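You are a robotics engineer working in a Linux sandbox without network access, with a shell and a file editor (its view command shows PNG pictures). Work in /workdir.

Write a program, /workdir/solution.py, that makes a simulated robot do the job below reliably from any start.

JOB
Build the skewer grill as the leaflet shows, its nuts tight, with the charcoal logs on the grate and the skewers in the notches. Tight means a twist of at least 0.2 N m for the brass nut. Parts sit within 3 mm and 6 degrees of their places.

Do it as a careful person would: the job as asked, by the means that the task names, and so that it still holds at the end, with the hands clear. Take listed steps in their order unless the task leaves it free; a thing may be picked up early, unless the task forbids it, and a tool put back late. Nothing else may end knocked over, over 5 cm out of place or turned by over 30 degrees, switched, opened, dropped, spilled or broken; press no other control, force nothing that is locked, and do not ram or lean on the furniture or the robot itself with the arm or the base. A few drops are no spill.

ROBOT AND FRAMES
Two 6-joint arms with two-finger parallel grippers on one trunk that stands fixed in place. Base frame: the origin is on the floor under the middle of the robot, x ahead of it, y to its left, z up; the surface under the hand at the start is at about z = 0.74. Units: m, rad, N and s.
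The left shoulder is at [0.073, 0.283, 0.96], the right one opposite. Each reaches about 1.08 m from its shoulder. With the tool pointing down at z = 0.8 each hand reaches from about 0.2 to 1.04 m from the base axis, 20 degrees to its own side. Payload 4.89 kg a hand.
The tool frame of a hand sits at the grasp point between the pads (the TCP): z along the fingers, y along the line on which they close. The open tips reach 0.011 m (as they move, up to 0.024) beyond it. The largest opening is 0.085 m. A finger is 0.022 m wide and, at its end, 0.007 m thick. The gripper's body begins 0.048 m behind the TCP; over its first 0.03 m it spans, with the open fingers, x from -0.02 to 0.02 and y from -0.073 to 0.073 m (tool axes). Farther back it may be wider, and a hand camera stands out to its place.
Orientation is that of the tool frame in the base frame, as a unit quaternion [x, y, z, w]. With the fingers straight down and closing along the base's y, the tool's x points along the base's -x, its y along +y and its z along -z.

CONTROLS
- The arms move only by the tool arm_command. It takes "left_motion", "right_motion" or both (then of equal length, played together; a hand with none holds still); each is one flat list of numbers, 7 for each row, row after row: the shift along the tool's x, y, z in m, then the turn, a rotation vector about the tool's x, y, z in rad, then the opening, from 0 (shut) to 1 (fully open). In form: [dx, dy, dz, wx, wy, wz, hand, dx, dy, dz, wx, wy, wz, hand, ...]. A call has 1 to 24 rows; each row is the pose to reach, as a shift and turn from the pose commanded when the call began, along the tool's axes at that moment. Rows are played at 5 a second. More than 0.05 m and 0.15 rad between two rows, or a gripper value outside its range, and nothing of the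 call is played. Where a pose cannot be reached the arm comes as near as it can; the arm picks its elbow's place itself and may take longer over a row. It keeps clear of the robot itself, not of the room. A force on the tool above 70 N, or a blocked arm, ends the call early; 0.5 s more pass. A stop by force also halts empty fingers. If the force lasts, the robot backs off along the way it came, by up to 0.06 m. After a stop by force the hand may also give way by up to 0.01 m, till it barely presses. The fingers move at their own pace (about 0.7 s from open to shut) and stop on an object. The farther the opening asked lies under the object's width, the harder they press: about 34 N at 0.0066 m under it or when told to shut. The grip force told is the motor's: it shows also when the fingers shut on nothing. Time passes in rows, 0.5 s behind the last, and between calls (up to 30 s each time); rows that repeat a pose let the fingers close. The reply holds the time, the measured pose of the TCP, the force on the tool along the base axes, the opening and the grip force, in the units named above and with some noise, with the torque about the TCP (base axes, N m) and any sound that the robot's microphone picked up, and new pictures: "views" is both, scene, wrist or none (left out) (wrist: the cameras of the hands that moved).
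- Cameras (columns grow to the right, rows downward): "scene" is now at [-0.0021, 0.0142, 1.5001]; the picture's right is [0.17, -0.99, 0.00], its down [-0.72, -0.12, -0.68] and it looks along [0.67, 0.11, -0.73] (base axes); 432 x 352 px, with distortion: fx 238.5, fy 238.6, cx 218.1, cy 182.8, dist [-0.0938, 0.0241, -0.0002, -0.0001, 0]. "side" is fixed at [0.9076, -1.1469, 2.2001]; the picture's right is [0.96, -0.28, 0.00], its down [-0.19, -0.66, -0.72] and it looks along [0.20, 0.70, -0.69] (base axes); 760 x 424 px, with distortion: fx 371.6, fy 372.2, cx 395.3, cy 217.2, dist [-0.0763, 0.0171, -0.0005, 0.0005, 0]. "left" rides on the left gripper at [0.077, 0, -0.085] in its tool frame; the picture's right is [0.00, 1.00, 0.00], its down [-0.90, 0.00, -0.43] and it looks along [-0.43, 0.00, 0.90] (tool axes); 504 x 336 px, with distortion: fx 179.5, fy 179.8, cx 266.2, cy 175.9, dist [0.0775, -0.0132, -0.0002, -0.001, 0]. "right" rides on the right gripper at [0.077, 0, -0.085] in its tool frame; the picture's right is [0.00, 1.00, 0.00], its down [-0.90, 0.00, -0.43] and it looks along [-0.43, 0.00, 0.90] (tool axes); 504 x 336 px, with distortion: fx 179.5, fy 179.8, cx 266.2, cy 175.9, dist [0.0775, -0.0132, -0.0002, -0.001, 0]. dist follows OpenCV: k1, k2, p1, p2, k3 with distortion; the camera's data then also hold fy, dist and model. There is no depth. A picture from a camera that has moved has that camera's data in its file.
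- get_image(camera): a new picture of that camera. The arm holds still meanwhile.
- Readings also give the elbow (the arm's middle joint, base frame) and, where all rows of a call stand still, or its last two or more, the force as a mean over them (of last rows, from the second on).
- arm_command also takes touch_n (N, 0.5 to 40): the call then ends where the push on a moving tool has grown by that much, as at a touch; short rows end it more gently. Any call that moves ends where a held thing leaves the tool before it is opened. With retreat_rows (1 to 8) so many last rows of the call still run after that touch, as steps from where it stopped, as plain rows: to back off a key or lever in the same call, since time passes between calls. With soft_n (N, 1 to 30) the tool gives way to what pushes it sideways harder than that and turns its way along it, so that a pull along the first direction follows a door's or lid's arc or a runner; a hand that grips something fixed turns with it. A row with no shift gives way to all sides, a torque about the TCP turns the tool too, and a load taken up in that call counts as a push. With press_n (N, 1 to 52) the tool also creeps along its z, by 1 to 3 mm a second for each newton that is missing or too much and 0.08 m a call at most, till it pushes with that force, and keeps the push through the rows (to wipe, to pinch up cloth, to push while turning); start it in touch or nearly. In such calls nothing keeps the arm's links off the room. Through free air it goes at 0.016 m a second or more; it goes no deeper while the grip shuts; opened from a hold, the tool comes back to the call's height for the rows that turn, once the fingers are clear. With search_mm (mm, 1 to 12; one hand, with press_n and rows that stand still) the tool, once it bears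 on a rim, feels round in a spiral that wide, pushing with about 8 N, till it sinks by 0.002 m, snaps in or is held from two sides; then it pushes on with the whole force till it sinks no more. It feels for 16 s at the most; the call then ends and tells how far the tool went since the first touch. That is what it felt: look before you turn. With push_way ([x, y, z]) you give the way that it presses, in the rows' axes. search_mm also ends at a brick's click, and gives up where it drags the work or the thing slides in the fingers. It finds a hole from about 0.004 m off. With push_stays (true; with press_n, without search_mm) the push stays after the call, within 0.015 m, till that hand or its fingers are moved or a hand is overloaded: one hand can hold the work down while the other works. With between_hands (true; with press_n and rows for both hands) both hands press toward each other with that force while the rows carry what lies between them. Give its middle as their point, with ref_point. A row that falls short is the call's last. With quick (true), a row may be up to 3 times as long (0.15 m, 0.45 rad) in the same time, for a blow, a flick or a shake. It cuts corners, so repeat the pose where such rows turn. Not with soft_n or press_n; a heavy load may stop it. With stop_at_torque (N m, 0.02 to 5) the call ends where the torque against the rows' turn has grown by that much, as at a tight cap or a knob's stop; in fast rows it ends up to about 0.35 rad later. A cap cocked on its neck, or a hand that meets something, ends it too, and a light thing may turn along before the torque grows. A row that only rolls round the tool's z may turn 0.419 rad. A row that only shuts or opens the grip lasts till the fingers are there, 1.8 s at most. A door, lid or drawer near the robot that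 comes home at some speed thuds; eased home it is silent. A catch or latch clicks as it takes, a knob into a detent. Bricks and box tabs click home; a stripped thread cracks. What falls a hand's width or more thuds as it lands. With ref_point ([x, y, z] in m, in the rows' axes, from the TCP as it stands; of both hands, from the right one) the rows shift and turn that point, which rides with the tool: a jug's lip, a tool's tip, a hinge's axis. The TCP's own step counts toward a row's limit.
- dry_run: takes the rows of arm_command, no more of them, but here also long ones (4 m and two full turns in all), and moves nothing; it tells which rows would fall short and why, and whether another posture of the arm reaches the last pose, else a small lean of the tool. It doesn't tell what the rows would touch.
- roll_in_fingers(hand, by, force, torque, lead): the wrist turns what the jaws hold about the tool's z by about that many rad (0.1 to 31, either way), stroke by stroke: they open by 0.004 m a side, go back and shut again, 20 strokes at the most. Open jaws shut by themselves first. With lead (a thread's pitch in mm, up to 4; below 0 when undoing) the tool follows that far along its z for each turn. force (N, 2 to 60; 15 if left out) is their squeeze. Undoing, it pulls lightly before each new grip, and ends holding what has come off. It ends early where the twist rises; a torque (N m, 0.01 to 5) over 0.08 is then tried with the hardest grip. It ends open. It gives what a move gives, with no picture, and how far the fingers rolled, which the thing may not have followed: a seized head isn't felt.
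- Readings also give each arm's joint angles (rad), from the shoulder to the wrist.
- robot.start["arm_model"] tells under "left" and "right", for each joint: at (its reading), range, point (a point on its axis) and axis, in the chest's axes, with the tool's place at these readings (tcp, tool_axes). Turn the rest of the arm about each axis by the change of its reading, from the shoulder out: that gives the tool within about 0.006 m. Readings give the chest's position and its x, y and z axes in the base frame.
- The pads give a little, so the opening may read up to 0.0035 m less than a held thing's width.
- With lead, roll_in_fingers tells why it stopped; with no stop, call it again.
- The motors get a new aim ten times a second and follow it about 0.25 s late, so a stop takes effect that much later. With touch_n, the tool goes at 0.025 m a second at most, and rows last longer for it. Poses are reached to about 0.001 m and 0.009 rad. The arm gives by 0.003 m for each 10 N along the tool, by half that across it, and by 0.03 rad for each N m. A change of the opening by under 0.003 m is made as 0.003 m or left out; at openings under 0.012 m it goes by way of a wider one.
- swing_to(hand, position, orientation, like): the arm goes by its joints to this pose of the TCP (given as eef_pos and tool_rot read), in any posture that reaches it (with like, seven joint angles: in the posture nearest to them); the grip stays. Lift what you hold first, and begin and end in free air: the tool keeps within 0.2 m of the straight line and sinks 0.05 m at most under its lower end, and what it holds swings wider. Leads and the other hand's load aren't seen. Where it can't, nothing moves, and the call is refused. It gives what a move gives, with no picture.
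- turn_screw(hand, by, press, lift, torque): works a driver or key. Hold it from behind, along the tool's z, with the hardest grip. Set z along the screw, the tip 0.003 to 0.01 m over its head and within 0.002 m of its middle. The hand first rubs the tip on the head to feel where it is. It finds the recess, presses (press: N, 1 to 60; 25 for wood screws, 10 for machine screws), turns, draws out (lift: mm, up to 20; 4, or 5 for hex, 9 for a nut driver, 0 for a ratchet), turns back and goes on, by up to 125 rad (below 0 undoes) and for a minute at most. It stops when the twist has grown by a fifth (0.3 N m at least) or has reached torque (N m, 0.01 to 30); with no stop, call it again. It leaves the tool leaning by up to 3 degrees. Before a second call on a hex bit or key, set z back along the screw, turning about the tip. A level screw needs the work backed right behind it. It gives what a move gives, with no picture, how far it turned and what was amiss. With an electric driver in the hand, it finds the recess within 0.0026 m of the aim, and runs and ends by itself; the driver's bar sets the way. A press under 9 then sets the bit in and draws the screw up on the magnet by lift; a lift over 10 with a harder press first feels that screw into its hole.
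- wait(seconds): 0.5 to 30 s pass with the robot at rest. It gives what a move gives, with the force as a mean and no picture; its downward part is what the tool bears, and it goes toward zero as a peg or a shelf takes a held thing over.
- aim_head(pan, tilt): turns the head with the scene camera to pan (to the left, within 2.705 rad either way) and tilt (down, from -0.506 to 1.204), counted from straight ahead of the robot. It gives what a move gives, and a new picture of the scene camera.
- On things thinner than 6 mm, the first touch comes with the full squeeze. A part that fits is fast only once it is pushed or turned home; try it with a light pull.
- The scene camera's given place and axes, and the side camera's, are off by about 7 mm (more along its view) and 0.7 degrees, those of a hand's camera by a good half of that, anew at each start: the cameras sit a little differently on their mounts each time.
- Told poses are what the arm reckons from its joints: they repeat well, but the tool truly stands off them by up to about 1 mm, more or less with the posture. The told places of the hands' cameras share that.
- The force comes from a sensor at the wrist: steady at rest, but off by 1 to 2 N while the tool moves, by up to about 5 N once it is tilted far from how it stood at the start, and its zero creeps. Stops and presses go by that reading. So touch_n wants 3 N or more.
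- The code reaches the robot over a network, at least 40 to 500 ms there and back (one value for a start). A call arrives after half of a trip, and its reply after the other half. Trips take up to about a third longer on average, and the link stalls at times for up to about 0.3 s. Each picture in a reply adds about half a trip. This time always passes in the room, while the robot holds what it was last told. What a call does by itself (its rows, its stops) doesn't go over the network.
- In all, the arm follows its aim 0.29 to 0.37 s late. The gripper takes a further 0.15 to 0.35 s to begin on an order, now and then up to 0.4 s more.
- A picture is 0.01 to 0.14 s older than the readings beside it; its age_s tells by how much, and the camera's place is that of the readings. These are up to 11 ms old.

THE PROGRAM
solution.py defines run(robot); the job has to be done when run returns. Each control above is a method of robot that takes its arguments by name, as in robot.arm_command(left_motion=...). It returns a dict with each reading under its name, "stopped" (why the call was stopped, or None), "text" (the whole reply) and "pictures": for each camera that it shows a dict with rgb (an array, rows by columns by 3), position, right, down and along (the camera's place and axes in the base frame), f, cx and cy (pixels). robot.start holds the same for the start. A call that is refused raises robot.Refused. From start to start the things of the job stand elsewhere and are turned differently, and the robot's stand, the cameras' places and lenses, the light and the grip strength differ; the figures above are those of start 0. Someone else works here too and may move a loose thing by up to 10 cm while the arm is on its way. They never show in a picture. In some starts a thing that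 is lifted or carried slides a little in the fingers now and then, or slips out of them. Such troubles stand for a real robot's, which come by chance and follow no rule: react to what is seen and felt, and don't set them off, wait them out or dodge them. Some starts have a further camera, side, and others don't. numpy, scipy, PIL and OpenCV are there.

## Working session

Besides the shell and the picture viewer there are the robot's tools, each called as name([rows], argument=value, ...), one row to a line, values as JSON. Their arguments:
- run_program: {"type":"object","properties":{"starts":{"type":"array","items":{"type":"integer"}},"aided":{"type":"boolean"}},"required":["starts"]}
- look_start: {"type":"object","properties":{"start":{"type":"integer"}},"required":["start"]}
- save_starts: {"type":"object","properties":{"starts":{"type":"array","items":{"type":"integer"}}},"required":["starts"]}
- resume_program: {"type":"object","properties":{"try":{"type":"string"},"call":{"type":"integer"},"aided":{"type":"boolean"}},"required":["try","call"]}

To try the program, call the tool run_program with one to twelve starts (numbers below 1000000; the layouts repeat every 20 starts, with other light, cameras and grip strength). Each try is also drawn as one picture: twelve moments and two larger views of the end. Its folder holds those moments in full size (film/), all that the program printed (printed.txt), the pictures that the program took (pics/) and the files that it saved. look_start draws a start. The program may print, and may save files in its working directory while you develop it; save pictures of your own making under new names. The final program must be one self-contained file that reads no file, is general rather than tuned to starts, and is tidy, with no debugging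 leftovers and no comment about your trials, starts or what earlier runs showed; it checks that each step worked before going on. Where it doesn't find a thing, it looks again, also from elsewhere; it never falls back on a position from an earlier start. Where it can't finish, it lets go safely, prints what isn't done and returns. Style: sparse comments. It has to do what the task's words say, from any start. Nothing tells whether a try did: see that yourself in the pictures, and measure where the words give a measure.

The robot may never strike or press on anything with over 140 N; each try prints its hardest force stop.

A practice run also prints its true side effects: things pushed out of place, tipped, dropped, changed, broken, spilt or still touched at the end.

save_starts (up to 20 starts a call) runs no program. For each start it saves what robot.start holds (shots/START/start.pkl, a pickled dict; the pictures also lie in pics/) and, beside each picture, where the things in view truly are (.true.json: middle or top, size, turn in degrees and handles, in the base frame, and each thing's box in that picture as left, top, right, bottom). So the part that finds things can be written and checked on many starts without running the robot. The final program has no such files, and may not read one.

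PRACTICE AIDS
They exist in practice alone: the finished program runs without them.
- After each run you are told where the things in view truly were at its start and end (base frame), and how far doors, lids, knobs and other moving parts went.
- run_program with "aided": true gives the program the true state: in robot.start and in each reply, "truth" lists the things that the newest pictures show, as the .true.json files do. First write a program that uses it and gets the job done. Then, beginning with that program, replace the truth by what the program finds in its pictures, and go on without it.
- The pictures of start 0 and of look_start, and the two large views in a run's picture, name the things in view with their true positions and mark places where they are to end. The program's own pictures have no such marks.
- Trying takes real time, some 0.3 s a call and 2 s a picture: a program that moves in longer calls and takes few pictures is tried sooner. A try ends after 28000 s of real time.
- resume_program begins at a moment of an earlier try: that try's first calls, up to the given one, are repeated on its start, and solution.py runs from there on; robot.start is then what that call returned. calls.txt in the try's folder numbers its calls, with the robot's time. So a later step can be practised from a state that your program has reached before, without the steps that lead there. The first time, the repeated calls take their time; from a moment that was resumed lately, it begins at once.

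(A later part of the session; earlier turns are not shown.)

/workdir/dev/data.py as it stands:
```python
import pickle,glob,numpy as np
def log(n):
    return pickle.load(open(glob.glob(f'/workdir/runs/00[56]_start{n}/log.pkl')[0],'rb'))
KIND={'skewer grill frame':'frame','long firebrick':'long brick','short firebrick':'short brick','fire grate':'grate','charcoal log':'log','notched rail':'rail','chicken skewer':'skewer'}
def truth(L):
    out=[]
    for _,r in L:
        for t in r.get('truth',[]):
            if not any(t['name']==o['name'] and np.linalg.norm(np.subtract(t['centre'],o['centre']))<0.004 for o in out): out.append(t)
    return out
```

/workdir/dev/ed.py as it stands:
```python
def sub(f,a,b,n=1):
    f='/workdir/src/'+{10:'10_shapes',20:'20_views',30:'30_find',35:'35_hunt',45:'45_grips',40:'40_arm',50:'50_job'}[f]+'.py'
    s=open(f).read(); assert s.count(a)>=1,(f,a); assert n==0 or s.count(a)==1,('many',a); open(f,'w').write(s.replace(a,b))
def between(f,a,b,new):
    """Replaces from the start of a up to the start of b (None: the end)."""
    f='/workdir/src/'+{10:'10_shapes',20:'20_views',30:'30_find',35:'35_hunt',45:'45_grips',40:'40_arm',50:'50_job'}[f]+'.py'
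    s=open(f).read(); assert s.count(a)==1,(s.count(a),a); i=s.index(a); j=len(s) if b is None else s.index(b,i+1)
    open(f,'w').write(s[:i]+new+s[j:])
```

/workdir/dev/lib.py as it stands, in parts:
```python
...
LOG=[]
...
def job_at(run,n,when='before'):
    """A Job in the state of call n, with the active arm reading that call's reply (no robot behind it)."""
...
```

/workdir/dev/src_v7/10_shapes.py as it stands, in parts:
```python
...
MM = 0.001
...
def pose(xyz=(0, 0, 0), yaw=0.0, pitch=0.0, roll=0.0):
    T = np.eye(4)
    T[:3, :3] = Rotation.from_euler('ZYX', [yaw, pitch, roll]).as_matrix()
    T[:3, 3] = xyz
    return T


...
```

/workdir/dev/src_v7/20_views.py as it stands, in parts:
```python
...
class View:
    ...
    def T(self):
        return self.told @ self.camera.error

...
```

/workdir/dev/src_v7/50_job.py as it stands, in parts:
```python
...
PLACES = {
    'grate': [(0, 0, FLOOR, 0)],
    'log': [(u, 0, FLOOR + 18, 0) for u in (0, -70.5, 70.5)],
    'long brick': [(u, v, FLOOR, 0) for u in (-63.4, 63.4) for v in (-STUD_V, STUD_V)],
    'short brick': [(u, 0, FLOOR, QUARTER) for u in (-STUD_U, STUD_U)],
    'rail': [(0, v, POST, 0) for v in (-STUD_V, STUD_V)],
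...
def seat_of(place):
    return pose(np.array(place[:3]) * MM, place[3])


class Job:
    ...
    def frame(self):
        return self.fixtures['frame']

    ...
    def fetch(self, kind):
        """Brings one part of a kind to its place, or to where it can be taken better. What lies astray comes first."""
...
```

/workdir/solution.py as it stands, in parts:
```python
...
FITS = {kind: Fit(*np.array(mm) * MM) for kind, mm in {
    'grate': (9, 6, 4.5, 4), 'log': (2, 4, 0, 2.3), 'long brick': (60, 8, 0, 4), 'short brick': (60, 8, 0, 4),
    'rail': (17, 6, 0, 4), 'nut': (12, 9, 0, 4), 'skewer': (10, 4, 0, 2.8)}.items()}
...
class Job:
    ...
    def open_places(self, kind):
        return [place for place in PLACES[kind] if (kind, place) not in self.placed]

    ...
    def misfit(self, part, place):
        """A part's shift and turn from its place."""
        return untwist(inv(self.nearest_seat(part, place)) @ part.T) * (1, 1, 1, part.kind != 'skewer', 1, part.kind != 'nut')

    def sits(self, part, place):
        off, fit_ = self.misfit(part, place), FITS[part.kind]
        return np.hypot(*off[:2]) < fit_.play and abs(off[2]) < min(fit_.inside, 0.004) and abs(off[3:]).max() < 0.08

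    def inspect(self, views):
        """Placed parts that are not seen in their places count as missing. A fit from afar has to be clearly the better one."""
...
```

View /workdir/runs/029_start277/film.png

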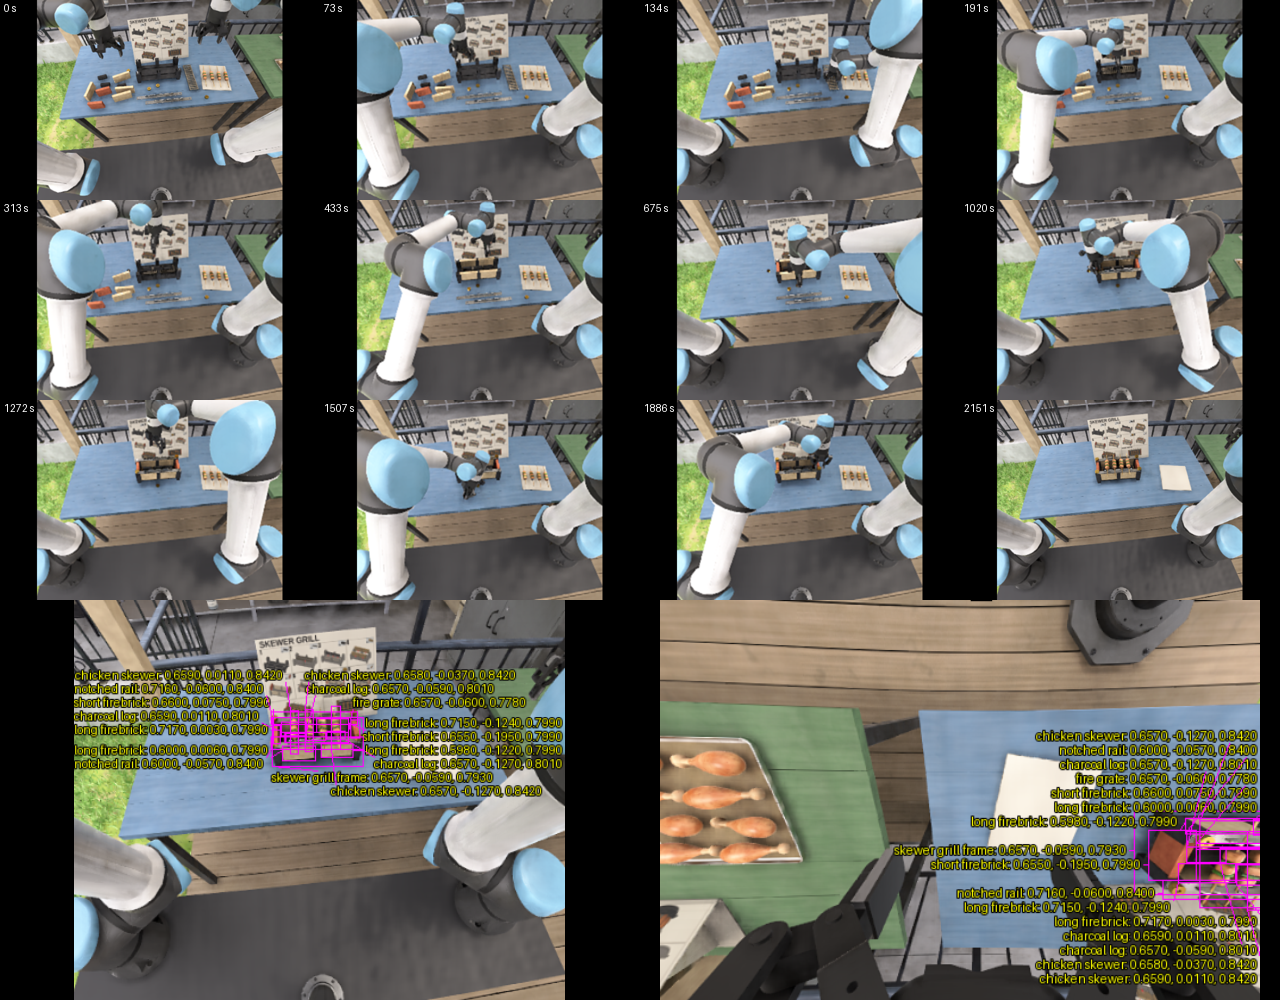

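```bash
cd /workdir && python3 - <<'EOF'
import glob,re,numpy as np
first=[];last=[]
for f in sorted(glob.glob('runs/02[5-9]_*/notes.txt')):
    d={}
    for l in open(f):
        m=re.match(r'(\d+)\s+sits log \((.*?), 0\) \[(.*?)\] (\S+)',l)
        if m: d.setdefault(m[2],[]).append((int(m[1]),np.array(m[3].split(),float)))
    for k,v in d.items():
        first.append(v[0][1]); last.append(v[-1][1])
        if np.hypot(*v[-1][1][:2])>1.5 or np.hypot(*v[0][1][:2])>1.6: print(f.split('/')[1],k,[(n,tuple(x[:2].tolist()),x[5]) for n,x in (v[0],v[-1])])
for a in (first,last):
    a=np.array(a); print(len(a),'rms',np.sqrt((a**2).mean(0)).round(2),'pct',np.percentile(np.hypot(a[:,0],a[:,1]),[50,90,97,100]).round(2))
EOF
awk '$1>=60 && $1<=112' runs/029_start269/notes.txt | cut -c1-150; echo; awk '$1>=55 && $1<=115' runs/029_start270/notes.txt | cut -c1-150
```

```text
026_start218 -70.5 [(88, (0.7, -0.3), np.float64(0.8)), (286, (2.9, 0.0), np.float64(-2.4))]
026_start227 70.5 [(85, (1.7, 0.5), np.float64(1.0)), (282, (1.8, 0.6), np.float64(-0.3))]
026_start229 -70.5 [(100, (1.5, -4.5), np.float64(29.9)), (317, (-0.5, 0.6), np.float64(5.3))]
027_start251 -70.5 [(86, (0.6, 1.8), np.float64(3.5)), (282, (0.6, 1.8), np.float64(2.4))]
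027_start252 70.5 [(89, (-0.9, -1.9), np.float64(-4.5)), (297, (0.4, -0.4), np.float64(7.0))]
029_start269 0 [(96, (1.5, -0.7), np.float64(8.5)), (343, (1.5, -0.6), np.float64(6.0))]
029_start269 -70.5 [(96, (1.0, -4.1), np.float64(-0.3)), (343, (0.5, -0.2), np.float64(2.2))]
029_start270 -70.5 [(97, (0.9, 5.3), np.float64(-8.1)), (315, (0.1, -0.5), np.float64(-4.0))]
029_start271 -70.5 [(95, (-1.1, 1.3), np.float64(0.8)), (299, (-0.3, 1.4), np.float64(-2.3))]
029_start277 -70.5 [(101, (-1.1, -0.0), np.float64(5.7)), (446, (-2.2, 0.6), np.float64(0.0))]
129 rms [0.65 0.85 0.07 0.13 0.11 5.79] pct [0.7  1.26 1.93 5.38]
129 rms [0.71 0.46 0.08 0.1  0.16 5.04] pct [0.67 1.2  1.66 2.9 ]
60   shut 32.3 [0.2 0.2 -0.1] [0.2 0.2 0.4 1.5 -1.3 -2.2]
60   gripped [-0.1 -0.2 0.0 0.0 0.1 -7.9]
61   held [-0.0 0.0 0.0 0.0 0.1 0.2] 1 F [0.3 0.1 -0.8] open 32.3
62   held [-0.0 -0.0 0.0 -0.0 0.1 -0.6] 0.967 F [0.2 0.8 -0.5] open 32.3
62   frame [0.1 0.3 -0.0 -0.0 0.0 -1.2] 0.826
63   held [-0.0 0.0 0.0 0.0 0.1 0.0] 0.926 F [0.4 0.4 -0.1] open 32.3
63   frame [-0.3 -0.3 -0.2 0.0 -0.0 -1.5] 0.833
66   off [-0.4 -0.1 4.4 4.5 5.9 4.3] (0, 0, 0)
67   in row 2 (left hand): TOUCH [0.4 -0.7 0.4 0.1 1.8 4.3] [-0.1 -0.3 0.8]
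69 choose log [625.3 369.0] (70.5, 0) 2.64 left lean 15 gcost 1.1 open 44 roll 0
70   part [-0.1 0.3 0.0 -0.0 0.0 10.0] 0.94
71   part [-0.4 0.3 0.0 -0.0 0.0 -0.2] 0.88
73   part [-0.2 -0.3 0.0 -0.0 0.0 -0.9] 0.93
74   shut 32.3 [1.0 1.3 1.0] [-0.5 -0.5 -0.1 1.5 -1.7 3.6]
74   gripped [0.4 -0.2 0.0 -0.0 -0.0 -5.0]
75   held [0.1 -0.0 0.0 0.0 -0.1 0.0] 0.97 F [0.6 1.2 -0.1] open 32.3
76   held [0.1 -0.0 0.0 0.0 -0.2 0.1] 0.858 F [-0.5 0.9 0.5] open 32.3
76   frame [-0.4 -0.2 -0.2 -0.0 0.0 1.2] 0.886
77   held [0.1 0.0 0.0 0.0 -0.2 0.3] 0.955 F [-0.2 1.1 0.6] open 32.3
77   frame [0.2 0.1 0.5 -0.0 -0.0 -0.8] 0.865
78   off [0.2 0.3 5.3 -0.3 1.2 2.5] (0, 0, 0)
79   in row 3 (left hand): TOUCH [-0.8 -0.2 -0.1 -5.9 -4.3 0.4] [-0.5 2.3 2.0]
81 choose log [671.3 475.3] (-70.5, 0) 7.88 left lean 15 gcost 3.1 open 44 roll 0.15
82   part [-1.2 0.6 0.0 0.0 -0.0 12.9] 0.98
83   part [-0.4 -0.2 0.0 0.0 -0.0 -0.1] 1
85   part [-0.5 -0.2 0.0 0.0 0.0 -0.6] 0.974
86   shut 30.8 [-0.2 -0.9 4.4] [-0.1 -0.8 -2.1 -2.6 3.5 0.3]
86   gripped [-0.5 0.5 0.0 -0.0 0.0 -18.5]
87   held [0.0 0.1 -0.0 0.0 -0.1 -1.4] 0.649 F [0.4 -0.4 -1.0] open 30
88   held [0.0 0.1 -0.0 0.0 -0.0 -1.6] 0.746 F [0.9 -0.5 -1.3] open 30
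88   frame [0.2 0.2 -0.2 0.0 0.0 1.4] 0.749
89   held [0.0 0.0 -0.0 0.0 -0.0 -1.3] 0.728 F [0.4 -0.6 -1.1] open 30
89   frame [0.1 -0.2 -0.2 0.0 -0.0 0.1] 0.763
90   off [0.2 0.3 5.0 -0.5 0.1 -1.3] (0, 0, 0)
91   in row 3 (left hand): TOUCH [-0.2 0.3 2.5 -0.5 0.1 -1.3] [0.6 -0.7 0.4]
96   frame [-0.1 0.2 -0.4 -0.0 0.0 -0.0] 0.822
96     stays nut [-0.1 0.2 0.0 0.0 0.0 -0.0] 0.917
96     stays nut [-0.2 0.2 0.0 0.0 0.0 -0.0] 0.871
96     stays nut [-0.1 0.1 0.0 0.0 -0.0 0.0] 0.868
96   sits log (0, 0) [1.5 -0.7 0.1 0.0 -0.0 8.5] 0.915
96   sits log (70.5, 0) [-0.7 -0.0 0.0 0.2 -0.1 0.5] 0.906
96   sits log (-70.5, 0) [1.0 -4.1 0.0 0.3 0.0 -0.3] 0.925
96 UNPLACED log (-70.5, 0, 47.0, 0)
96     hunt log [806.3 6.7 800.9] up [-0.0 0.0 100.0] yaw 94.8 1.29 0.926 0.193
96     hunt log [806.3 6.7 800.9] up [-0.0 0.0 100.0] yaw 94.8 1.29 0.926 0.193
96     hunt log [806.3 6.7 800.9] up [0.0 -0.0 100.0] yaw -85.2 1.29 0.926 0.193
96 choose log [806.3 6.7] (-70.5, 0) 0.564 left lean 0 gcost 0.096 open 62 roll 0
98   part [-0.4 -0.2 -0.0 0.0 0.0 1.0] 0.894
99   part [0.1 0.2 -0.0 0.0 0.0 -3.5] 0.867
101   part [-0.5 -0.3 0.0 0.0 0.0 -2.4] 0.913
102   shut 32.3 [-0.2 0.9 0.9] [0.2 -0.5 0.0 4.4 -4.1 0.5]
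102   gripped [0.0 -0.2 0.0 0.0 0.1 -6.8]
103   held [-0.0 0.0 0.0 0.0 0.1 -0.7] 1 F [0.1 0.4 -0.5] open 32.3
104   held [-0.0 -0.0 0.0 0.0 0.1 -0.4] 0.967 F [0.5 0.0 -0.2] open 32.3
104   frame [-0.1 -0.1 0.7 0.0 0.0 0.6] 0.809
105   held [0.0 -0.0 0.0 0.0 0.1 0.5] 0.958 F [0.1 -0.4 -0.4] open 32.3
105   frame [-0.2 0.1 -0.2 0.0 -0.0 0.1] 0.761
106   off [-0.3 0.2 5.7 1.6 0.5 -6.0] (0, 0, 0)
107   in row 3 (left hand): TOUCH [-0.2 -0.7 0.6 -5.2 7.8 3.9] [-0.2 0.0 2.0]
112   frame [0.3 -0.0 -0.5 -0.0 0.0 -1.2] 0.829
112     stays nut [-0.0 0.1 0.0 0.0 0.0 0.0] 0.917
112     stays nut [-0.1 0.1 0.0 0.0 0.0 -0.0] 0.852
112     stays nut [0.1 0.1 -0.0 0.0 -0.0 -0.0] 0.875
112   sits log (0, 0) [1.2 -0.7 0.0 0.1 -0.0 9.4] 0.92
112   sits log (70.5, 0) [-0.9 -0.1 -0.0 0.2 -0.1 0.2] 0.904
112   sits log (-70.5, 0) [0.4 -0.5 0.1 0.1 0.1 6.4] 0.869
112 choose long brick [623.2 486.8] (-63.4, 58.0) 0.196 left lean 0 gcost 0 open 48 roll 0

55   part [-1.5 -0.1 0.0 0.0 0.0 6.5] 0.93
56   part [-0.2 -0.4 0.0 0.0 0.0 2.4] 1
58   part [-0.0 -0.5 0.0 0.0 0.0 -2.5] 0.99
59   shut 32 [-0.1 0.9 0.2] [0.2 -0.1 -0.0 0.0 -2.8 -4.8]
59   gripped [0.1 -0.2 0.0 0.0 0.1 0.3]
60   held [-0.0 0.1 0.0 0.0 0.1 0.3] 1 F [-0.3 1.2 -0.9] open 32
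61 TEXT heard: thud / row 11 (left hand): the held thing left the tool; the commanded pose is now the measured one
61 TROUBLE the log has slipped out of the fingers [660.0 132.6 903.2]
64     hunt log [634.4 161.5 753.9] up [0.0 0.0 100.0] yaw 97.6 1.94 0.97 0.8
64     hunt log [634.4 161.5 753.9] up [0.0 0.0 100.0] yaw 97.6 1.94 0.97 0.8
64     hunt log [634.4 161.5 753.9] up [0.0 0.0 100.0] yaw 97.6 1.94 0.97 0.8
64     stays rail [-0.6 -0.6 0.0 -0.0 0.0 -0.5] 0.752
64     stays long brick [-1.6 -0.6 -0.0 0.0 0.0 -7.2] 0.969
64     stays long brick [-1.0 -1.3 -0.0 -0.0 0.0 5.8] 0.993
64     stays log [-0.5 -2.0 0.0 -0.0 -0.0 -29.5] 0.895
64     stays log [0.0 -0.0 -0.0 0.0 -0.0 -0.0] 0.97
67   frame [0.2 -0.1 0.3 -0.0 0.0 0.2] 0.834
67     stays rail [-0.4 -0.7 0.0 -0.0 0.0 0.6] 0.726
67     stays nut [0.2 -1.9 0.0 -0.0 -0.0 -0.0] 0.895
67     stays nut [0.1 -0.7 0.0 0.0 0.0 -0.0] 0.84
67     stays nut [-1.0 -0.1 0.0 0.0 0.0 0.0] 0.932
67     stays nut [-1.2 -0.4 0.0 -0.0 0.0 -0.0] 0.812
67   sits log (0, 0) [0.4 -0.6 0.0 0.1 -0.1 -1.8] 0.926
67 choose log [566.7 319.6] (70.5, 0) 1.85 left lean 0 gcost 0 open 39 roll 0
68   part [-0.4 -0.3 0.0 -0.0 -0.0 -9.9] 0.96
69   part [-0.3 -0.0 0.0 0.0 0.0 6.3] 1
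71   part [0.0 0.3 0.0 0.0 0.0 -3.0] 0.974
72   shut 32 [0.3 1.0 0.5] [-0.3 0.2 -0.1 -2.8 -0.0 -1.6]
72   gripped [0.0 -0.2 0.0 0.0 0.1 0.9]
73   held [0.0 0.0 0.0 0.0 0.1 0.5] 1 F [0.4 1.3 -1.3] open 32
74   held [-0.0 -0.0 -0.0 0.0 -0.0 -0.3] 0.967 F [-0.1 1.2 0.0] open 32
74   frame [-0.3 0.2 -0.1 0.0 -0.0 0.0] 0.839
75   held [0.0 0.0 0.0 0.0 0.1 0.0] 0.892 F [-0.2 0.8 0.1] open 32
75   frame [0.0 -0.1 0.1 -0.0 0.0 1.2] 0.882
79   off [-0.8 0.0 4.6 -1.4 4.4 -0.2] (0, 0, 0)
80   in None [0.6 -0.4 0.4 -4.2 -4.0 -1.6] [-0.9 1.7 5.3]
82 choose log [634.4 161.5] (-70.5, 0) 7.33 left lean 15 gcost 3.1 open 39 roll -0.05
83   part [0.3 0.3 0.0 0.0 0.0 -6.5] 0.99
84   part [-0.7 -0.2 0.0 0.0 0.0 2.4] 1
86   part [-0.3 -0.0 0.0 0.0 0.0 0.1] 0.893
87   shut 32.3 [0.3 1.7 0.9] [0.7 0.2 -0.7 -0.2 4.2 2.0]
87   gripped [-0.1 -0.1 0.0 0.0 0.1 7.5]
88   held [0.0 0.0 0.0 0.0 0.0 0.2] 0.974 F [0.5 1.6 -0.5] open 32.3
89   held [-0.4 -0.1 -4.2 0.1 13.4 -1.0] 0.773 F [0.6 0.4 1.0] open 28.8
89   frame [0.2 -0.1 0.0 -0.0 -0.0 -1.2] 0.805
90   held [0.0 -0.0 0.0 -0.0 0.0 -0.0] 0.722 F [1.1 1.3 0.4] open 28.8
90   frame [-0.2 -0.1 0.0 0.0 0.0 -0.5] 0.82
91   off [0.3 0.0 5.2 2.1 -5.9 2.5] (0, 0, 0)
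92   in row 3 (left hand): TOUCH [0.1 -0.3 1.8 4.1 -0.1 -4.9] [0.7 0.8 1.2]
97   frame [0.2 0.3 -0.1 -0.0 0.0 0.5] 0.836
97     stays rail [-0.2 0.0 0.0 -0.0 0.0 0.8] 0.758
97     stays nut [0.3 0.1 -0.0 -0.0 -0.0 -0.0] 0.906
97     stays nut [-0.1 0.1 0.0 0.0 0.0 -0.0] 0.84
97     stays nut [0.1 0.0 0.0 0.0 0.0 -0.0] 0.933
97     stays nut [-0.2 0.0 0.0 -0.0 0.0 -0.0] 0.812
97   sits log (0, 0) [0.8 -0.5 0.1 0.1 0.0 -2.4] 0.932
97   sits log (70.5, 0) [0.7 0.1 0.0 0.1 -0.1 -1.4] 0.92
97   sits log (-70.5, 0) [0.9 5.3 0.0 -0.2 -0.0 -8.1] 0.923
97 UNPLACED log (-70.5, 0, 47.0, 0)
97     hunt log [704.2 -130.0 800.9] up [-0.0 -0.0 100.0] yaw 89.4 1.25 0.921 0.159
97     hunt log [704.2 -129.9 800.9] up [0.0 -0.0 100.0] yaw 89.4 1.25 0.921 0.159
97     hunt log [704.2 -129.9 800.9] up [0.0 -0.0 100.0] yaw 89.4 1.25 0.921 0.159
97 choose log [704.2 -130.0] (-70.5, 0) 0.459 right lean 0 gcost 0 open 62 roll 0
99   part [1.5 0.6 0.0 0.0 -0.0 -4.7] 0.91
100   part [-0.1 0.2 0.0 0.0 -0.0 -4.6] 0.926
102   part [0.0 -0.4 0.0 0.0 -0.0 5.0] 0.941
103   shut 32 [0.1 -0.2 0.6] [-0.4 0.5 0.0 0.0 0.0 5.6]
103   gripped [0.1 0.3 0.0 0.0 -0.1 -5.1]
104   held [-0.0 0.1 0.0 0.0 -0.0 0.7] 0.967 F [-0.3 0.2 -0.9] open 32
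105   held [0.0 -0.0 0.0 0.0 -0.1 1.4] 0.984 F [-0.3 0.0 -0.6] open 32
105   frame [1.3 0.4 0.1 0.0 0.0 1.0] 0.795
106   held [0.0 0.0 0.0 0.0 -0.1 -0.1] 0.943 F [-0.4 0.4 -0.2] open 32
106   frame [-0.1 0.2 0.1 -0.0 0.0 1.8] 0.816
110   off [-0.3 0.6 4.9 -1.4 -1.7 2.5] (0, 0, 0)
111   in row 3 (right hand): TOUCH [0.1 -0.5 -0.1 7.1 1.2 -4.6] [0.4 0.2 1.0]
```

```bash
cd /workdir && cat src/30_find.py src/35_hunt.py; cat build.py
```

```text
# ---------------------------------------------------------------- finding things by colour

BLUE, DARK, GREY, BEIGE, RED, MEAT, BRASS, GREEN, GLARE, UNSEEN = range(10)

# Class, then mean and spread of ln(R/G), ln(G/B) and ln(brightness), all counted from the table's colour.
# The last three are what overexposure makes of pale things, of brass and of red brick.
COLOURS = [(BLUE, (0.0, 0.0, -0.2), (0.055, 0.05, 0.5)), (DARK, (0.2, 0.15, -0.95), (0.05, 0.05, 0.3)),
           (GREY, (0.22, 0.21, 0.15), (0.05, 0.05, 0.35)), (BEIGE, (0.31, 0.4, 0.0), (0.05, 0.055, 0.45)),
           (RED, (0.72, 0.43, -0.3), (0.08, 0.07, 0.5)), (MEAT, (0.5, 0.53, 0.0), (0.07, 0.07, 0.4)),
           (BRASS, (0.38, 0.9, 0.0), (0.08, 0.17, 0.5)), (GREEN, (0.05, 0.65, -0.3), (0.1, 0.2, 0.5)),
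           (GLARE, (0.18, 0.25, 0.36), (0.05, 0.09, 0.2)), (BRASS, (0.2, 0.56, 0.18), (0.06, 0.1, 0.2)),
           (RED, (0.57, 0.42, 0.0), (0.04, 0.035, 0.1))]

# Classes of a thing's colour, height of the plan in which it is looked for, and its length and width there.
LOOKS = {'frame': ((DARK,), 28, 295, 141), 'grate': ((DARK, GREY, BEIGE, GLARE), 12, 225, 58), 'log': ((DARK,), 20, 60, 28),
         'long brick': ((BEIGE, GLARE), 57, 116, 18), 'short brick': ((RED,), 57, 89, 18), 'nut': ((BRASS,), 12, 22, 22),
         'rail': ((GREY, DARK, GLARE), 5, 296, 22), 'skewer': ((MEAT, GREEN), 20, 78, 22),
         'leaflet': ((GREY, GLARE), 5, 420, 40), 'board': ((GREY, BEIGE, MEAT, GREEN, GLARE), 8, 226, 226)}
# The evidence from which a thing counts as found, where that isn't 0.5.
SURE = {'leaflet': 0.4, 'frame': 0.4, 'board': 0.4, 'long brick': 0.65, 'short brick': 0.6, 'grate': 0.55, 'rail': 0.55}
CELL = 2.5 * MM
WORKTOP = (0.2, 1.25, -0.85, 0.9)


def labels(view):
    if not hasattr(view, 'labels'):
        image = cv2.GaussianBlur(view.rgb.astype(np.float32), (0, 0), 0.7) + 8
        bluish = (image[..., 2] > 1.12 * image[..., 0]) & (image[..., 1] > 1.06 * image[..., 0]) & (image[..., 2] > 80) & (view.free > 0)
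        if bluish.mean() > 0.08 or view.camera.blue is None:
            view.camera.blue = np.median(image[bluish], axis=0) if bluish.any() else np.array([115, 140, 170])
        r, g, b = np.log(image / view.camera.blue).astype(np.float32).transpose(2, 0, 1)
        features = np.stack([r - g, g - b, (r + g + b) / 3], -1)
        cost = [(((features - np.float32(mean)) / np.float32(spread)) ** 2).sum(-1) for _, mean, spread in COLOURS]
        view.labels = np.array([c[0] for c in COLOURS], np.uint8)[np.argmin(cost, axis=0)]
        view.labels[view.free == 0] = UNSEEN
    return view.labels


def plan_view(views, classes, z, area):
    """For each cell of a level plane, the share of the views that show these classes there."""
    x0, x1, y0, y1 = area
    rows, cols = int((x1 - x0) / CELL / 4) + 1, int((y1 - y0) / CELL / 4) + 1
    i, j = np.mgrid[:rows, :cols] * 4 + 1.5
    points = np.stack([x0 + i * CELL, y0 + j * CELL, np.full(i.shape, z)], -1)
    value, trust = np.zeros(UNSEEN + 1, np.float32), np.full(UNSEEN + 1, 0.5, np.float32)
    value[list(classes)] = trust[list(classes)] = trust[BLUE] = 1
    trust[UNSEEN] = 0
    total, weight = 0, 0.02
    for view in views:
        pixels, steep = (cv2.resize(a.astype(np.float32), None, fx=4, fy=4)
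                         for a in (view.project(points), unit(view.T[:3, 3] - points)[..., 2] ** 3))
        seen = sample(labels(view), pixels, cv2.INTER_NEAREST)
        total, weight = total + value[seen] * steep, weight + trust[seen] * steep
    return total / weight


def table_outline(views):
    blue = cv2.morphologyEx((plan_view(views, (BLUE,), TABLE, WORKTOP) > 0.6).astype(np.uint8), cv2.MORPH_OPEN, np.ones((9, 9)))
    _, parts, stats, _ = cv2.connectedComponentsWithStats(blue)
    cells = np.argwhere(np.isin(parts, 1 + np.flatnonzero(stats[1:, 4] > 0.2 * stats[1:, 4].max(initial=0))))
    return (cv2.boxPoints(cv2.minAreaRect(cells.astype(np.float32))) * CELL + WORKTOP[::2]).astype(np.float32)


def proposals(kind, views, area, count, allowed):
    """The likeliest places of an upright thing on the table: rectangles of its colour with none around them."""
    classes, height, length, width = LOOKS[kind]
    plan = plan_view(views, classes, TABLE + height * MM, area)
    a, b = length * MM / CELL / 2, width * MM / CELL / 2
    size = int(np.hypot(a, b)) + 7
    i, j = np.mgrid[-size:size + 1, -size:size + 1]
    best, turn = np.full(plan.shape, -1, np.float32), np.zeros(plan.shape)
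    for yaw in np.arange(0, np.pi * (2 if kind == 'leaflet' else 1), min(0.25, 2.5 / a)):
        u, v = i * np.cos(yaw) + j * np.sin(yaw), j * np.cos(yaw) - i * np.sin(yaw)
        out = np.maximum(abs(u) - a, abs(v) - b)
        inside, ring = out < -0.3, (out > 0.8) & (out < 5)
        sides, ends = ring & (abs(u) < a) & ((v < 0) | (kind != 'leaflet')), ring & (abs(v) < b)
        kernel = inside / inside.sum() - 0.7 * sides / sides.sum() - 0.3 * ends / ends.sum()
        score = cv2.filter2D(plan, -1, kernel.astype(np.float32), borderType=cv2.BORDER_CONSTANT)
        turn[score > best] = yaw
        best = np.maximum(best, score)
    found = []
    i, j = np.indices(best.shape)
    best[~allowed(np.stack([area[0] + i * CELL, area[2] + j * CELL], -1))] = -1
    for _ in range(count):
        at = np.unravel_index(best.argmax(), best.shape)
        if best[at] < 0.25:
            break
        yaw = turn[at]
        T = pose((area[0] + at[0] * CELL, area[2] + at[1] * CELL, TABLE), yaw)
        found.append(Thing(kind, T @ pose((0, -0.02 * (kind == 'leaflet'), 0))))
        u, v = (i - at[0]) * np.cos(yaw) + (j - at[1]) * np.sin(yaw), (j - at[1]) * np.cos(yaw) - (i - at[0]) * np.sin(yaw)
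        best[(abs(u) < 1.6 * a) & (abs(v) < 1.6 * b)] = -1
    return found


def within(outline, xy, margin=0.0):
    """Whether points lie inside a convex outline, by at least the margin."""
    inward = unit(np.roll(outline, -1, 0) - outline)[:, ::-1] * (-1, 1)
    inward *= np.sign(inward[0] @ (outline.mean(0) - outline[0]))
    return (xy @ inward.T - (outline * inward).sum(1)).min(-1) > margin


def evidence(things, views, others):
    """How well the pictures bear things out where they are believed to be: 0 to 1, or None if they are out of sight."""
    colours, edges = [], []
    for view, thing in itertools.product(views, things):
        rest, classes, eye = [t for t in others if t is not thing], LOOKS[thing.kind][0], view.T[:3, 3]
        points = apply(thing.T, thing.shape.inner)
        points = points[unhidden(view, points, rest)]
        e = Edges(thing, view, gradient_of(view), rest + [thing])
        if len(points) > 10 and e.rim.sum() > 5:
            colours.append(np.isin(sample(labels(view), view.project(points)[None], cv2.INTER_NEAREST)[0], classes))
            points, _, offset, weight = e.measure(1.5)
            alike = hidden_from(eye, points + 0.2 * unit(points - eye), [t for t in rest if LOOKS[t.kind][0] == classes])
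            edges.append(np.maximum((abs(offset) < 1.2) & (weight > 0.15), 0.5 * alike)[e.rim])
    return min(1, 0.15 + np.concatenate(colours).mean()) * np.concatenate(edges).mean() if colours else None


def settle(thing, views, others, slack, reaches=FINE):
    fit([thing], views, others, slack, reaches)
    return evidence([thing], views, others)


def nearest_views(views, thing):
    return sorted(views, key=lambda v: np.linalg.norm(v.T[:3, 3] - thing.middle))[:10]


def guesses(kind, count, views, known, table, area=WORKTOP):
    """Rough places on the table or the board where things of a kind seem to lie, apart from those known."""
    def allowed(xy):
        free = within(table, xy, 0.06 if kind in ('leaflet', 'board') else 0.003)
        for thing in known:
            if thing.kind != 'board' or kind == 'board':
                free &= ~within(thing.footprint(), xy, -0.12 if (thing.kind, kind) == ('leaflet', 'board') else -0.005)
        return free

    found = proposals(kind, views, area, count, allowed)
    for thing, board in itertools.product(found, [t for t in known if t.kind == 'board']):
        thing.T = raised(thing.T, BOARD * MM * within(board.footprint(), thing.middle[:2]))
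    return found


def confirmed(found, count, views, known, table):
    """The best of the guesses that the pictures bear out."""
    scores = {t: settle(t, nearest_views(views, t), known, ON_TABLE, ROUGH) or 0 for t in found}
    note('    confirmed', [(t.kind, *(t.middle * 1000).round().astype(int).tolist(), round(float(s), 2)) for t, s in scores.items() if s > 0.3])  #DBG
    kept = []
    for thing in sorted(found, key=lambda t: -scores[t]):
        if (scores[thing] > SURE.get(thing.kind, 0.5) and within(table, thing.middle[:2])
                and not any(within(t.footprint(), thing.middle[:2], -0.003) for t in kept)):
            kept.append(thing)
    return kept[:count]


def find_point(skewer, views, others):
    """Turns a skewer's axes end for end where the pictures show that its stick tapers at the other end."""
    along, aside = np.meshgrid(np.r_[77:87, 94:102], np.arange(-6, 6.1, 0.5))
    tapers = {1: [], -1: []}
    for view, end in itertools.product(views, tapers):
        points = apply(skewer.T, np.stack([end * along, aside, np.full(along.shape, 11)], -1) * MM)
        if unhidden(view, points[::12, ::17].reshape(-1, 3), [t for t in others if t is not skewer]).all():
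            red, _, blue = sample(view.rgb, view.project(points)).astype(float).transpose(2, 0, 1)
            wood = (red - blue) - (red - blue)[[0, -1]].mean(0)
            shaft, tip = wood[:, :10].sum(), wood[:, 10:].sum()
            if shaft > 1000:
                tapers[end].append((np.clip(tip / shaft, 0, 1), np.linalg.norm(view.T[:3, 3] - points[0, 0]) ** -2))
    ahead, behind = (np.average([0.5] + [t for t, _ in seen], weights=[0.1] + [w for _, w in seen]) for seen in tapers.values())
    note('    point', ahead, behind, len(tapers[1]), len(tapers[-1]))  #DBG
    if ahead > behind:
        skewer.T = skewer.T @ pose(yaw=np.pi)


# ---------------------------------------------------------------- finding a part that may lie any way up

TONES = {'table': {BLUE: 1}, 'frame': {DARK: 0.95, GREEN: 0.05}, 'board': {GREY: 0.95, BEIGE: 0.1, GLARE: 0.6},
         'grate': {GREY: 0.45, BEIGE: 0.5, DARK: 0.05, GREEN: 0.02, GLARE: 0.3}, 'log': {DARK: 1},
         'long brick': {BEIGE: 1, GLARE: 0.3}, 'short brick': {RED: 1}, 'rail': {GREY: 0.85, DARK: 0.12, BEIGE: 0.03, GLARE: 0.5},
         'nut': {BRASS: 0.75, GREEN: 0.15, BEIGE: 0.08}, 'skewer': {MEAT: 0.5, BEIGE: 0.25, GREEN: 0.1, BRASS: 0.05}}
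# Rolls about a part's length that leave its outline much the same.
LIKENESSES = {'grate': (0, np.pi), 'nut': (0, np.pi), 'log': (0, np.pi / 6), 'rail': np.arange(6) * np.pi / 3}
SHELVES = (0, BOARD, FLOOR, FLOOR + 18, POST, POST + 2, POST + 5)
FOCAL, CENTRE = 120, np.array([170, 115])
RAYS = np.stack([*np.meshgrid(*(np.arange(-c, c + 1) / FOCAL for c in CENTRE)), np.ones(2 * CENTRE[::-1] + 1)], -1).astype(np.float32)


def tones(kind):
    """How likely each class of colour is on a kind of thing; anything may show on unknown ground."""
    return np.array([0.03 + TONES[kind].get(tone, 0) if kind in TONES else 1 for tone in range(UNSEEN + 1)], np.float32)


class Surprise:
    """A view without its distortion: where its colours speak for a kind of part rather than for the things known."""

    def __init__(self, view, kind, known, table):
        self.T = view.T
        world = RAYS @ self.T[:3, :3].T
        self.depth = (TABLE - self.T[2, 3]) / np.minimum(world[..., 2], -0.05)
        behind = np.where(within(table, self.T[:2, 3] + world[..., :2] * self.depth[..., None], 0.015), len(known), -1)
        for number, thing in enumerate(known):
            behind[self.paint(thing, self.depth)] = number
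        seen = sample(labels(view), view.project(apply(self.T, RAYS)), cv2.INTER_NEAREST)
        expected = np.array([tones(k) for k in [t.kind for t in known] + ['table', None]])[behind, seen]
        gain = np.clip(np.log(tones(kind)[seen] / cv2.dilate(expected, np.ones((3, 3)))) / 2.5, -1, 1) * (seen != UNSEEN)
        self.gain = cv2.GaussianBlur(gain, (0, 0), 0.7)

    def paint(self, thing, depth):
        """Enters a thing in a picture of depths. Tells which rays now end on it."""
        T, covered = inv(self.T) @ thing.T, np.zeros(depth.shape, bool)
        for solid, planes in zip(thing.shape.solids, thing.shape.planes):
            corners = apply(T, solid)
            pixels = corners[:, :2] / np.maximum(corners[:, 2:], 0.01) * FOCAL + CENTRE
            (x0, y0), (x1, y1) = np.clip([pixels.min(0), pixels.max(0) + 2], 0, 2 * CENTRE + 1).astype(int)
            planes = (planes @ inv(T)).astype(np.float32)
            slope = RAYS[y0:y1, x0:x1] @ planes[:, :3].T
            t = -planes[:, 3] / np.where(slope == 0, 1e-9, slope)
            enter, leave = np.where(slope < 0, t, 0).max(-1), np.where(slope >= 0, t, 9).min(-1)
            hit = enter < np.minimum(leave, depth[y0:y1, x0:x1])
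            depth[y0:y1, x0:x1][hit] = enter[hit]
            covered[y0:y1, x0:x1] |= hit
        return covered

    def at(self, points):
        """For points in the camera's axes: the gain, and whether a known thing hides them."""
        z = np.maximum(points[..., 2], 0.02)
        x, y = (np.clip(points[..., k] / z * FOCAL + CENTRE[k] + 0.5, 0, 2 * CENTRE[k]).astype(np.int32) for k in (0, 1))
        hidden = z > self.depth[y, x] + 0.002
        return self.gain[y, x] * ~hidden, hidden

    def sources(self, count, random):
        """Points along the rays that the known things leave unexplained."""
        odds = np.maximum(self.gain.ravel().astype(float) - 0.15, 1e-9)
        rays = random.choice(len(odds), count, p=odds / odds.sum())
        depth = self.depth.ravel()[rays] - 0.16 * random.random(count) ** 2
        return apply(self.T, RAYS.reshape(-1, 3)[rays] * depth[:, None])


def worth(shape, poses, surprises, some):
    """How much of what is unexplained a shape would explain in each pose: 1 at best, for one that shows its mean outline."""
    points, normals, bare = shape.skin
    points, normals, bare = points[some], normals[some], bare[:, some]
    total, buried, ideal = 0, True, 0
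    for surprise in surprises:
        T = (inv(surprise.T) @ poses).astype(np.float32)
        seen = points @ T[:, :3, :3].transpose(0, 2, 1) + T[:, None, :3, 3]
        eyes = -np.einsum('nij,ni->nj', T[:, :3, :3], T[:, :3, 3])
        facing = np.maximum(eyes @ normals.T - (points * normals).sum(1), 0) * bare[(eyes @ DIRECTIONS.T).argmax(1)]
        gain, hidden = surprise.at(seen)
        total = total + (gain * facing / np.maximum(seen[..., 2], 0.05) ** 3).mean(1)
        buried = buried & hidden
        ideal += 0.25 / (surprise.T[2, 3] - TABLE) ** 2
    return total / ideal - 0.5 * buried.mean(1)


def explained(part, surprises):
    """As worth, but from the part's exact outline."""
    total = sum(s.gain[s.paint(part, s.depth + 0.002)].sum() for s in surprises)
    return total / sum(part.shape.area / 4 * (FOCAL / (s.T[2, 3] - TABLE)) ** 2 for s in surprises)


def swarm(kind, surprises, allowed):
    """Rough poses of a stray part: random tries, of which the best are shaken ever more gently."""
    shape, random = SHAPES[kind], np.random.default_rng(0)
    spots = np.vstack([surprise.sources(8000, random) for surprise in surprises])
    spots = spots[allowed(spots[:, :2])]
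    spots = spots[np.argsort(-sum(s.at(apply(inv(s.T), spots))[0] for s in surprises))[:1 + len(spots) // 4]]
    if not len(spots):
        return []
    count = 8000
    ups = [group[random.integers(len(group))] for group, _, _ in RESTS[kind] for _ in range(12)]
    turns = (Rotation.from_rotvec(random.normal(size=(count, 3)) * random.choice((0.02, 0.25, 0.8), (count, 1)) * (1, 1, 0))
             * Rotation.from_rotvec(random.random((count, 1)) * 2 * np.pi * Z)
             * Rotation.from_rotvec(random.choice([turning(up, Z) for up in ups], count)))
    poses = np.tile(np.eye(4), (count, 1, 1))
    poses[:, :3, :3], poses[:, :3, 3] = turns.as_matrix(), random.choice(spots, count) - turns.apply(random.choice(shape.inner, count))
    levers = np.array([np.hypot(*np.delete(shape.high - shape.middle, k)) for k in range(3)])

    def rated(poses, stride):
        some = slice(random.integers(stride), None, stride)
        return np.concatenate([worth(shape, poses[k:k + 500], surprises, some) for k in range(0, len(poses), 500)])

    scores = rated(poses, 12)
    for kept, step in zip(np.geomspace(250, 30, 40).astype(int), np.geomspace(0.012, 0.0015, 40)):
        best = np.argsort(-scores)[:kept]
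        shake = random.normal(size=(kept, 12, 6)) * step * random.choice((0, 0.4, 1.3), (kept, 12, 6))
        shake[:, 0] = 0
        moves = np.tile(np.eye(4), (kept, 12, 1, 1))
        moves[..., :3, :3] = Rotation.from_rotvec((shake[..., 3:] / levers).reshape(-1, 3)).as_matrix().reshape(kept, 12, 3, 3)
        moves[..., :3, 3] = shake[..., :3] + shape.middle - moves[..., :3, :3] @ shape.middle
        tries = poses[best, None] @ moves
        scores = rated(tries.reshape(-1, 4, 4), 1 + kept // 20).reshape(kept, 12)
        poses, scores = tries[np.arange(kept), scores.argmax(1)], scores.max(1)
    distinct = []
    for T in poses[np.argsort(-scores)]:
        if all(shape.depth(apply(inv(other) @ T, shape.corners)).min() < -0.005 for other in distinct):
            distinct.append(T)
    return distinct[:4]


def at_rest(part):
    """The part in each of the ways of lying level that are near its pose."""
    for ups, _, _ in RESTS[part.kind]:
        up = max((part.T[:3, :3] @ up for up in ups), key=lambda up: up[2])
        if up[2] > np.cos(1.1):
            yield Thing(part.kind, turn_about(part.middle, turning(up, Z)) @ part.T)


def hunt(kind, views, known, table, allowed):
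    """The stray part of a kind that the pictures show best, or None."""
    surprises = [Surprise(view, kind, known, table) for view in views]
    shape, found = SHAPES[kind], []

    def rate(part, slack, bonus):
        shown = settle(part, nearest_views(views, part), known, slack, ROUGH) or 0
        gain = explained(part, surprises)
        gap, height = clearance(shape, part.T, known), part.bottom - TABLE
        amiss = max(-gap, -height, gap * (height > 0.0005 or not bonus))
        part.right_axes()
        found.append((shown + gain + bonus - np.clip(40 * (amiss - 0.001), 0, 0.5), shown, gain, part))

    def rate_near(rough):
        part = Thing(kind, rough)
        rate(part, leeway(10, 10, 10, 0.3, 0.3, 0.3, pose(shape.middle)), 0)
        for level in at_rest(part):
            steps = [TABLE + shelf * MM - level.bottom for shelf in SHELVES]
            for step in [step for step in steps if abs(step) < 0.012]:
                rate(Thing(kind, raised(level.T, step)), level_leeway(level), 0.17)
            rate(level, level_leeway(level, 10), 0.05)

    rolls, random = [turn_about(shape.middle, roll * X) for roll in LIKENESSES.get(kind, (0,))], np.random.default_rng(0)
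    for rough, roll in itertools.product(swarm(kind, surprises, allowed), rolls):
        rate_near(rough @ roll)
    for _ in range(20 if found else 0):
        found.sort(key=lambda entry: -entry[0])
        if found[0][2] < 0:
            break
        shake = random.normal(size=6) * (0.008, 0.005, 0.005, 0.3, 0.03, 0.03)
        rate_near(found[random.integers(3) % len(found)][3].T @ twist(shake) @ rolls[random.integers(len(rolls))])
    found.sort(key=lambda entry: -entry[0])
    for score, shown, gain, part in found[:globals().get("SHOWN", 3)]: note('    hunt', kind, part.middle * 1000, 'up', part.T[2, :3] * 100, 'yaw', np.degrees(yaw_of(part.T)), score, shown, gain)  #DBG
    return next((part for score, shown, gain, part in found
                 if shown > 0.45 and gain > 0.05 * (shown < 0.8) and score > 0.65 and allowed(part.middle[:2])), None)
import glob,sys
s=''.join(open(f).read() for f in sorted(glob.glob('/workdir/src/[0-9]*.py')))
if 'final' in sys.argv: s=''.join(l for l in s.splitlines(True) if '#DBG' not in l)
else: s+=open('/workdir/dev/footer.py').read()
for f in sys.argv[1:]:
    if f.endswith('.py'): s+=open(f).read()
open('/workdir/solution.py','w').write(s)
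```

```bash
cd /workdir/dev && export OMP_NUM_THREADS=1 OPENBLAS_NUM_THREADS=1 && cat > t3.py <<'EOF'
from lib import *
for run,n in (('029_start277',446),('029_start276',270)):
  for place in PLACES['log']:
    for d in ((4,0,0),(0,4,0),(0,-10,0.1)):
        j=job_at(run,n,'before')
        for a in j.arms: a.held=None
        log=j.placed.pop(('log',place)); log.T=j.frame.T@seat_of(place)@pose((d[0]*MM,d[1]*MM,0),d[2]); j.loose.append(log)
        acts=[]
        j.take=lambda p,t:acts.append(('take',p.kind,round(t.cost,1))); j.put=lambda *a:acts.append('put'); j.drag=lambda *a:acts.append('drag'); j.lay_down=lambda *a:acts.append('lay'); j.search=lambda *a:None
        try: j.fetch('log')
        except Stuck as e: acts.append(str(e))
        print(run,len([k for k in j.placed if k[0]=='rail']),place[0],d,acts,flush=True); LOG.clear()
EOF
timeout 550 python3 t3.py
```

```text
029_start277 2 0 (4, 0, 0) [('take', 'log', np.float64(4.9)), 'put']
029_start277 2 0 (0, 4, 0) ['drag']
029_start277 2 0 (0, -10, 0.1) ['drag']
029_start277 2 -70.5 (4, 0, 0) [('take', 'log', np.float64(4.6)), 'put']
029_start277 2 -70.5 (0, 4, 0) ['drag']
029_start277 2 -70.5 (0, -10, 0.1) ['drag']
029_start277 2 70.5 (4, 0, 0) [('take', 'log', np.float64(5.0)), 'put']
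029_start277 2 70.5 (0, 4, 0) ['drag']
029_start277 2 70.5 (0, -10, 0.1) ['drag']
029_start276 2 0 (4, 0, 0) [('take', 'log', np.float64(5.4)), 'put']
029_start276 2 0 (0, 4, 0) ['drag']
029_start276 2 0 (0, -10, 0.1) ['drag']
029_start276 2 -70.5 (4, 0, 0) [('take', 'log', np.float64(5.7)), 'put']
029_start276 2 -70.5 (0, 4, 0) ['drag']
029_start276 2 -70.5 (0, -10, 0.1) ['drag']
029_start276 2 70.5 (4, 0, 0) [('take', 'log', np.float64(4.6)), 'put']
029_start276 2 70.5 (0, 4, 0) ['drag']
029_start276 2 70.5 (0, -10, 0.1) ['drag']
```

```bash
cd /workdir/dev && python3 - <<'EOF'
from ed import *
sub(50, """    def sits(self, part, place):
        off, fit_ = self.misfit(part, place), FITS[part.kind]
        return np.hypot(*off[:2]) < fit_.play and""", """    def sits(self, part, place):
        \"\"\"Between the rails a log is hard to mend, so there it is left alone up to the job's limit.\"\"\"
        off, fit_ = self.misfit(part, place), FITS[part.kind]
        play = fit_.play if self.open_places('rail') else max(fit_.play, 0.0028)
        return np.hypot(*off[:2]) < play and""")
sub(50, "play = fit_.play if self.open_places('rail') else max(fit_.play, 0.0028)", "allowed = fit_.play if self.open_places('rail') else max(fit_.play, 0.0028)")
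sub(50, "return np.hypot(*off[:2]) < play and", "return np.hypot(*off[:2]) < allowed and")
EOF
cd .. && python3 build.py && grep -n -A5 "def sits" solution.py && python3 -m py_compile solution.py
```

```text
1407:    def sits(self, part, place):
1408-        """Between the rails a log is hard to mend, so there it is left alone up to the job's limit."""
1409-        off, fit_ = self.misfit(part, place), FITS[part.kind]
1410-        allowed = fit_.play if self.open_places('rail') else max(fit_.play, 0.0028)
1411-        return np.hypot(*off[:2]) < allowed and abs(off[2]) < min(fit_.inside, 0.004) and abs(off[3:]).max() < 0.08
1412-
```

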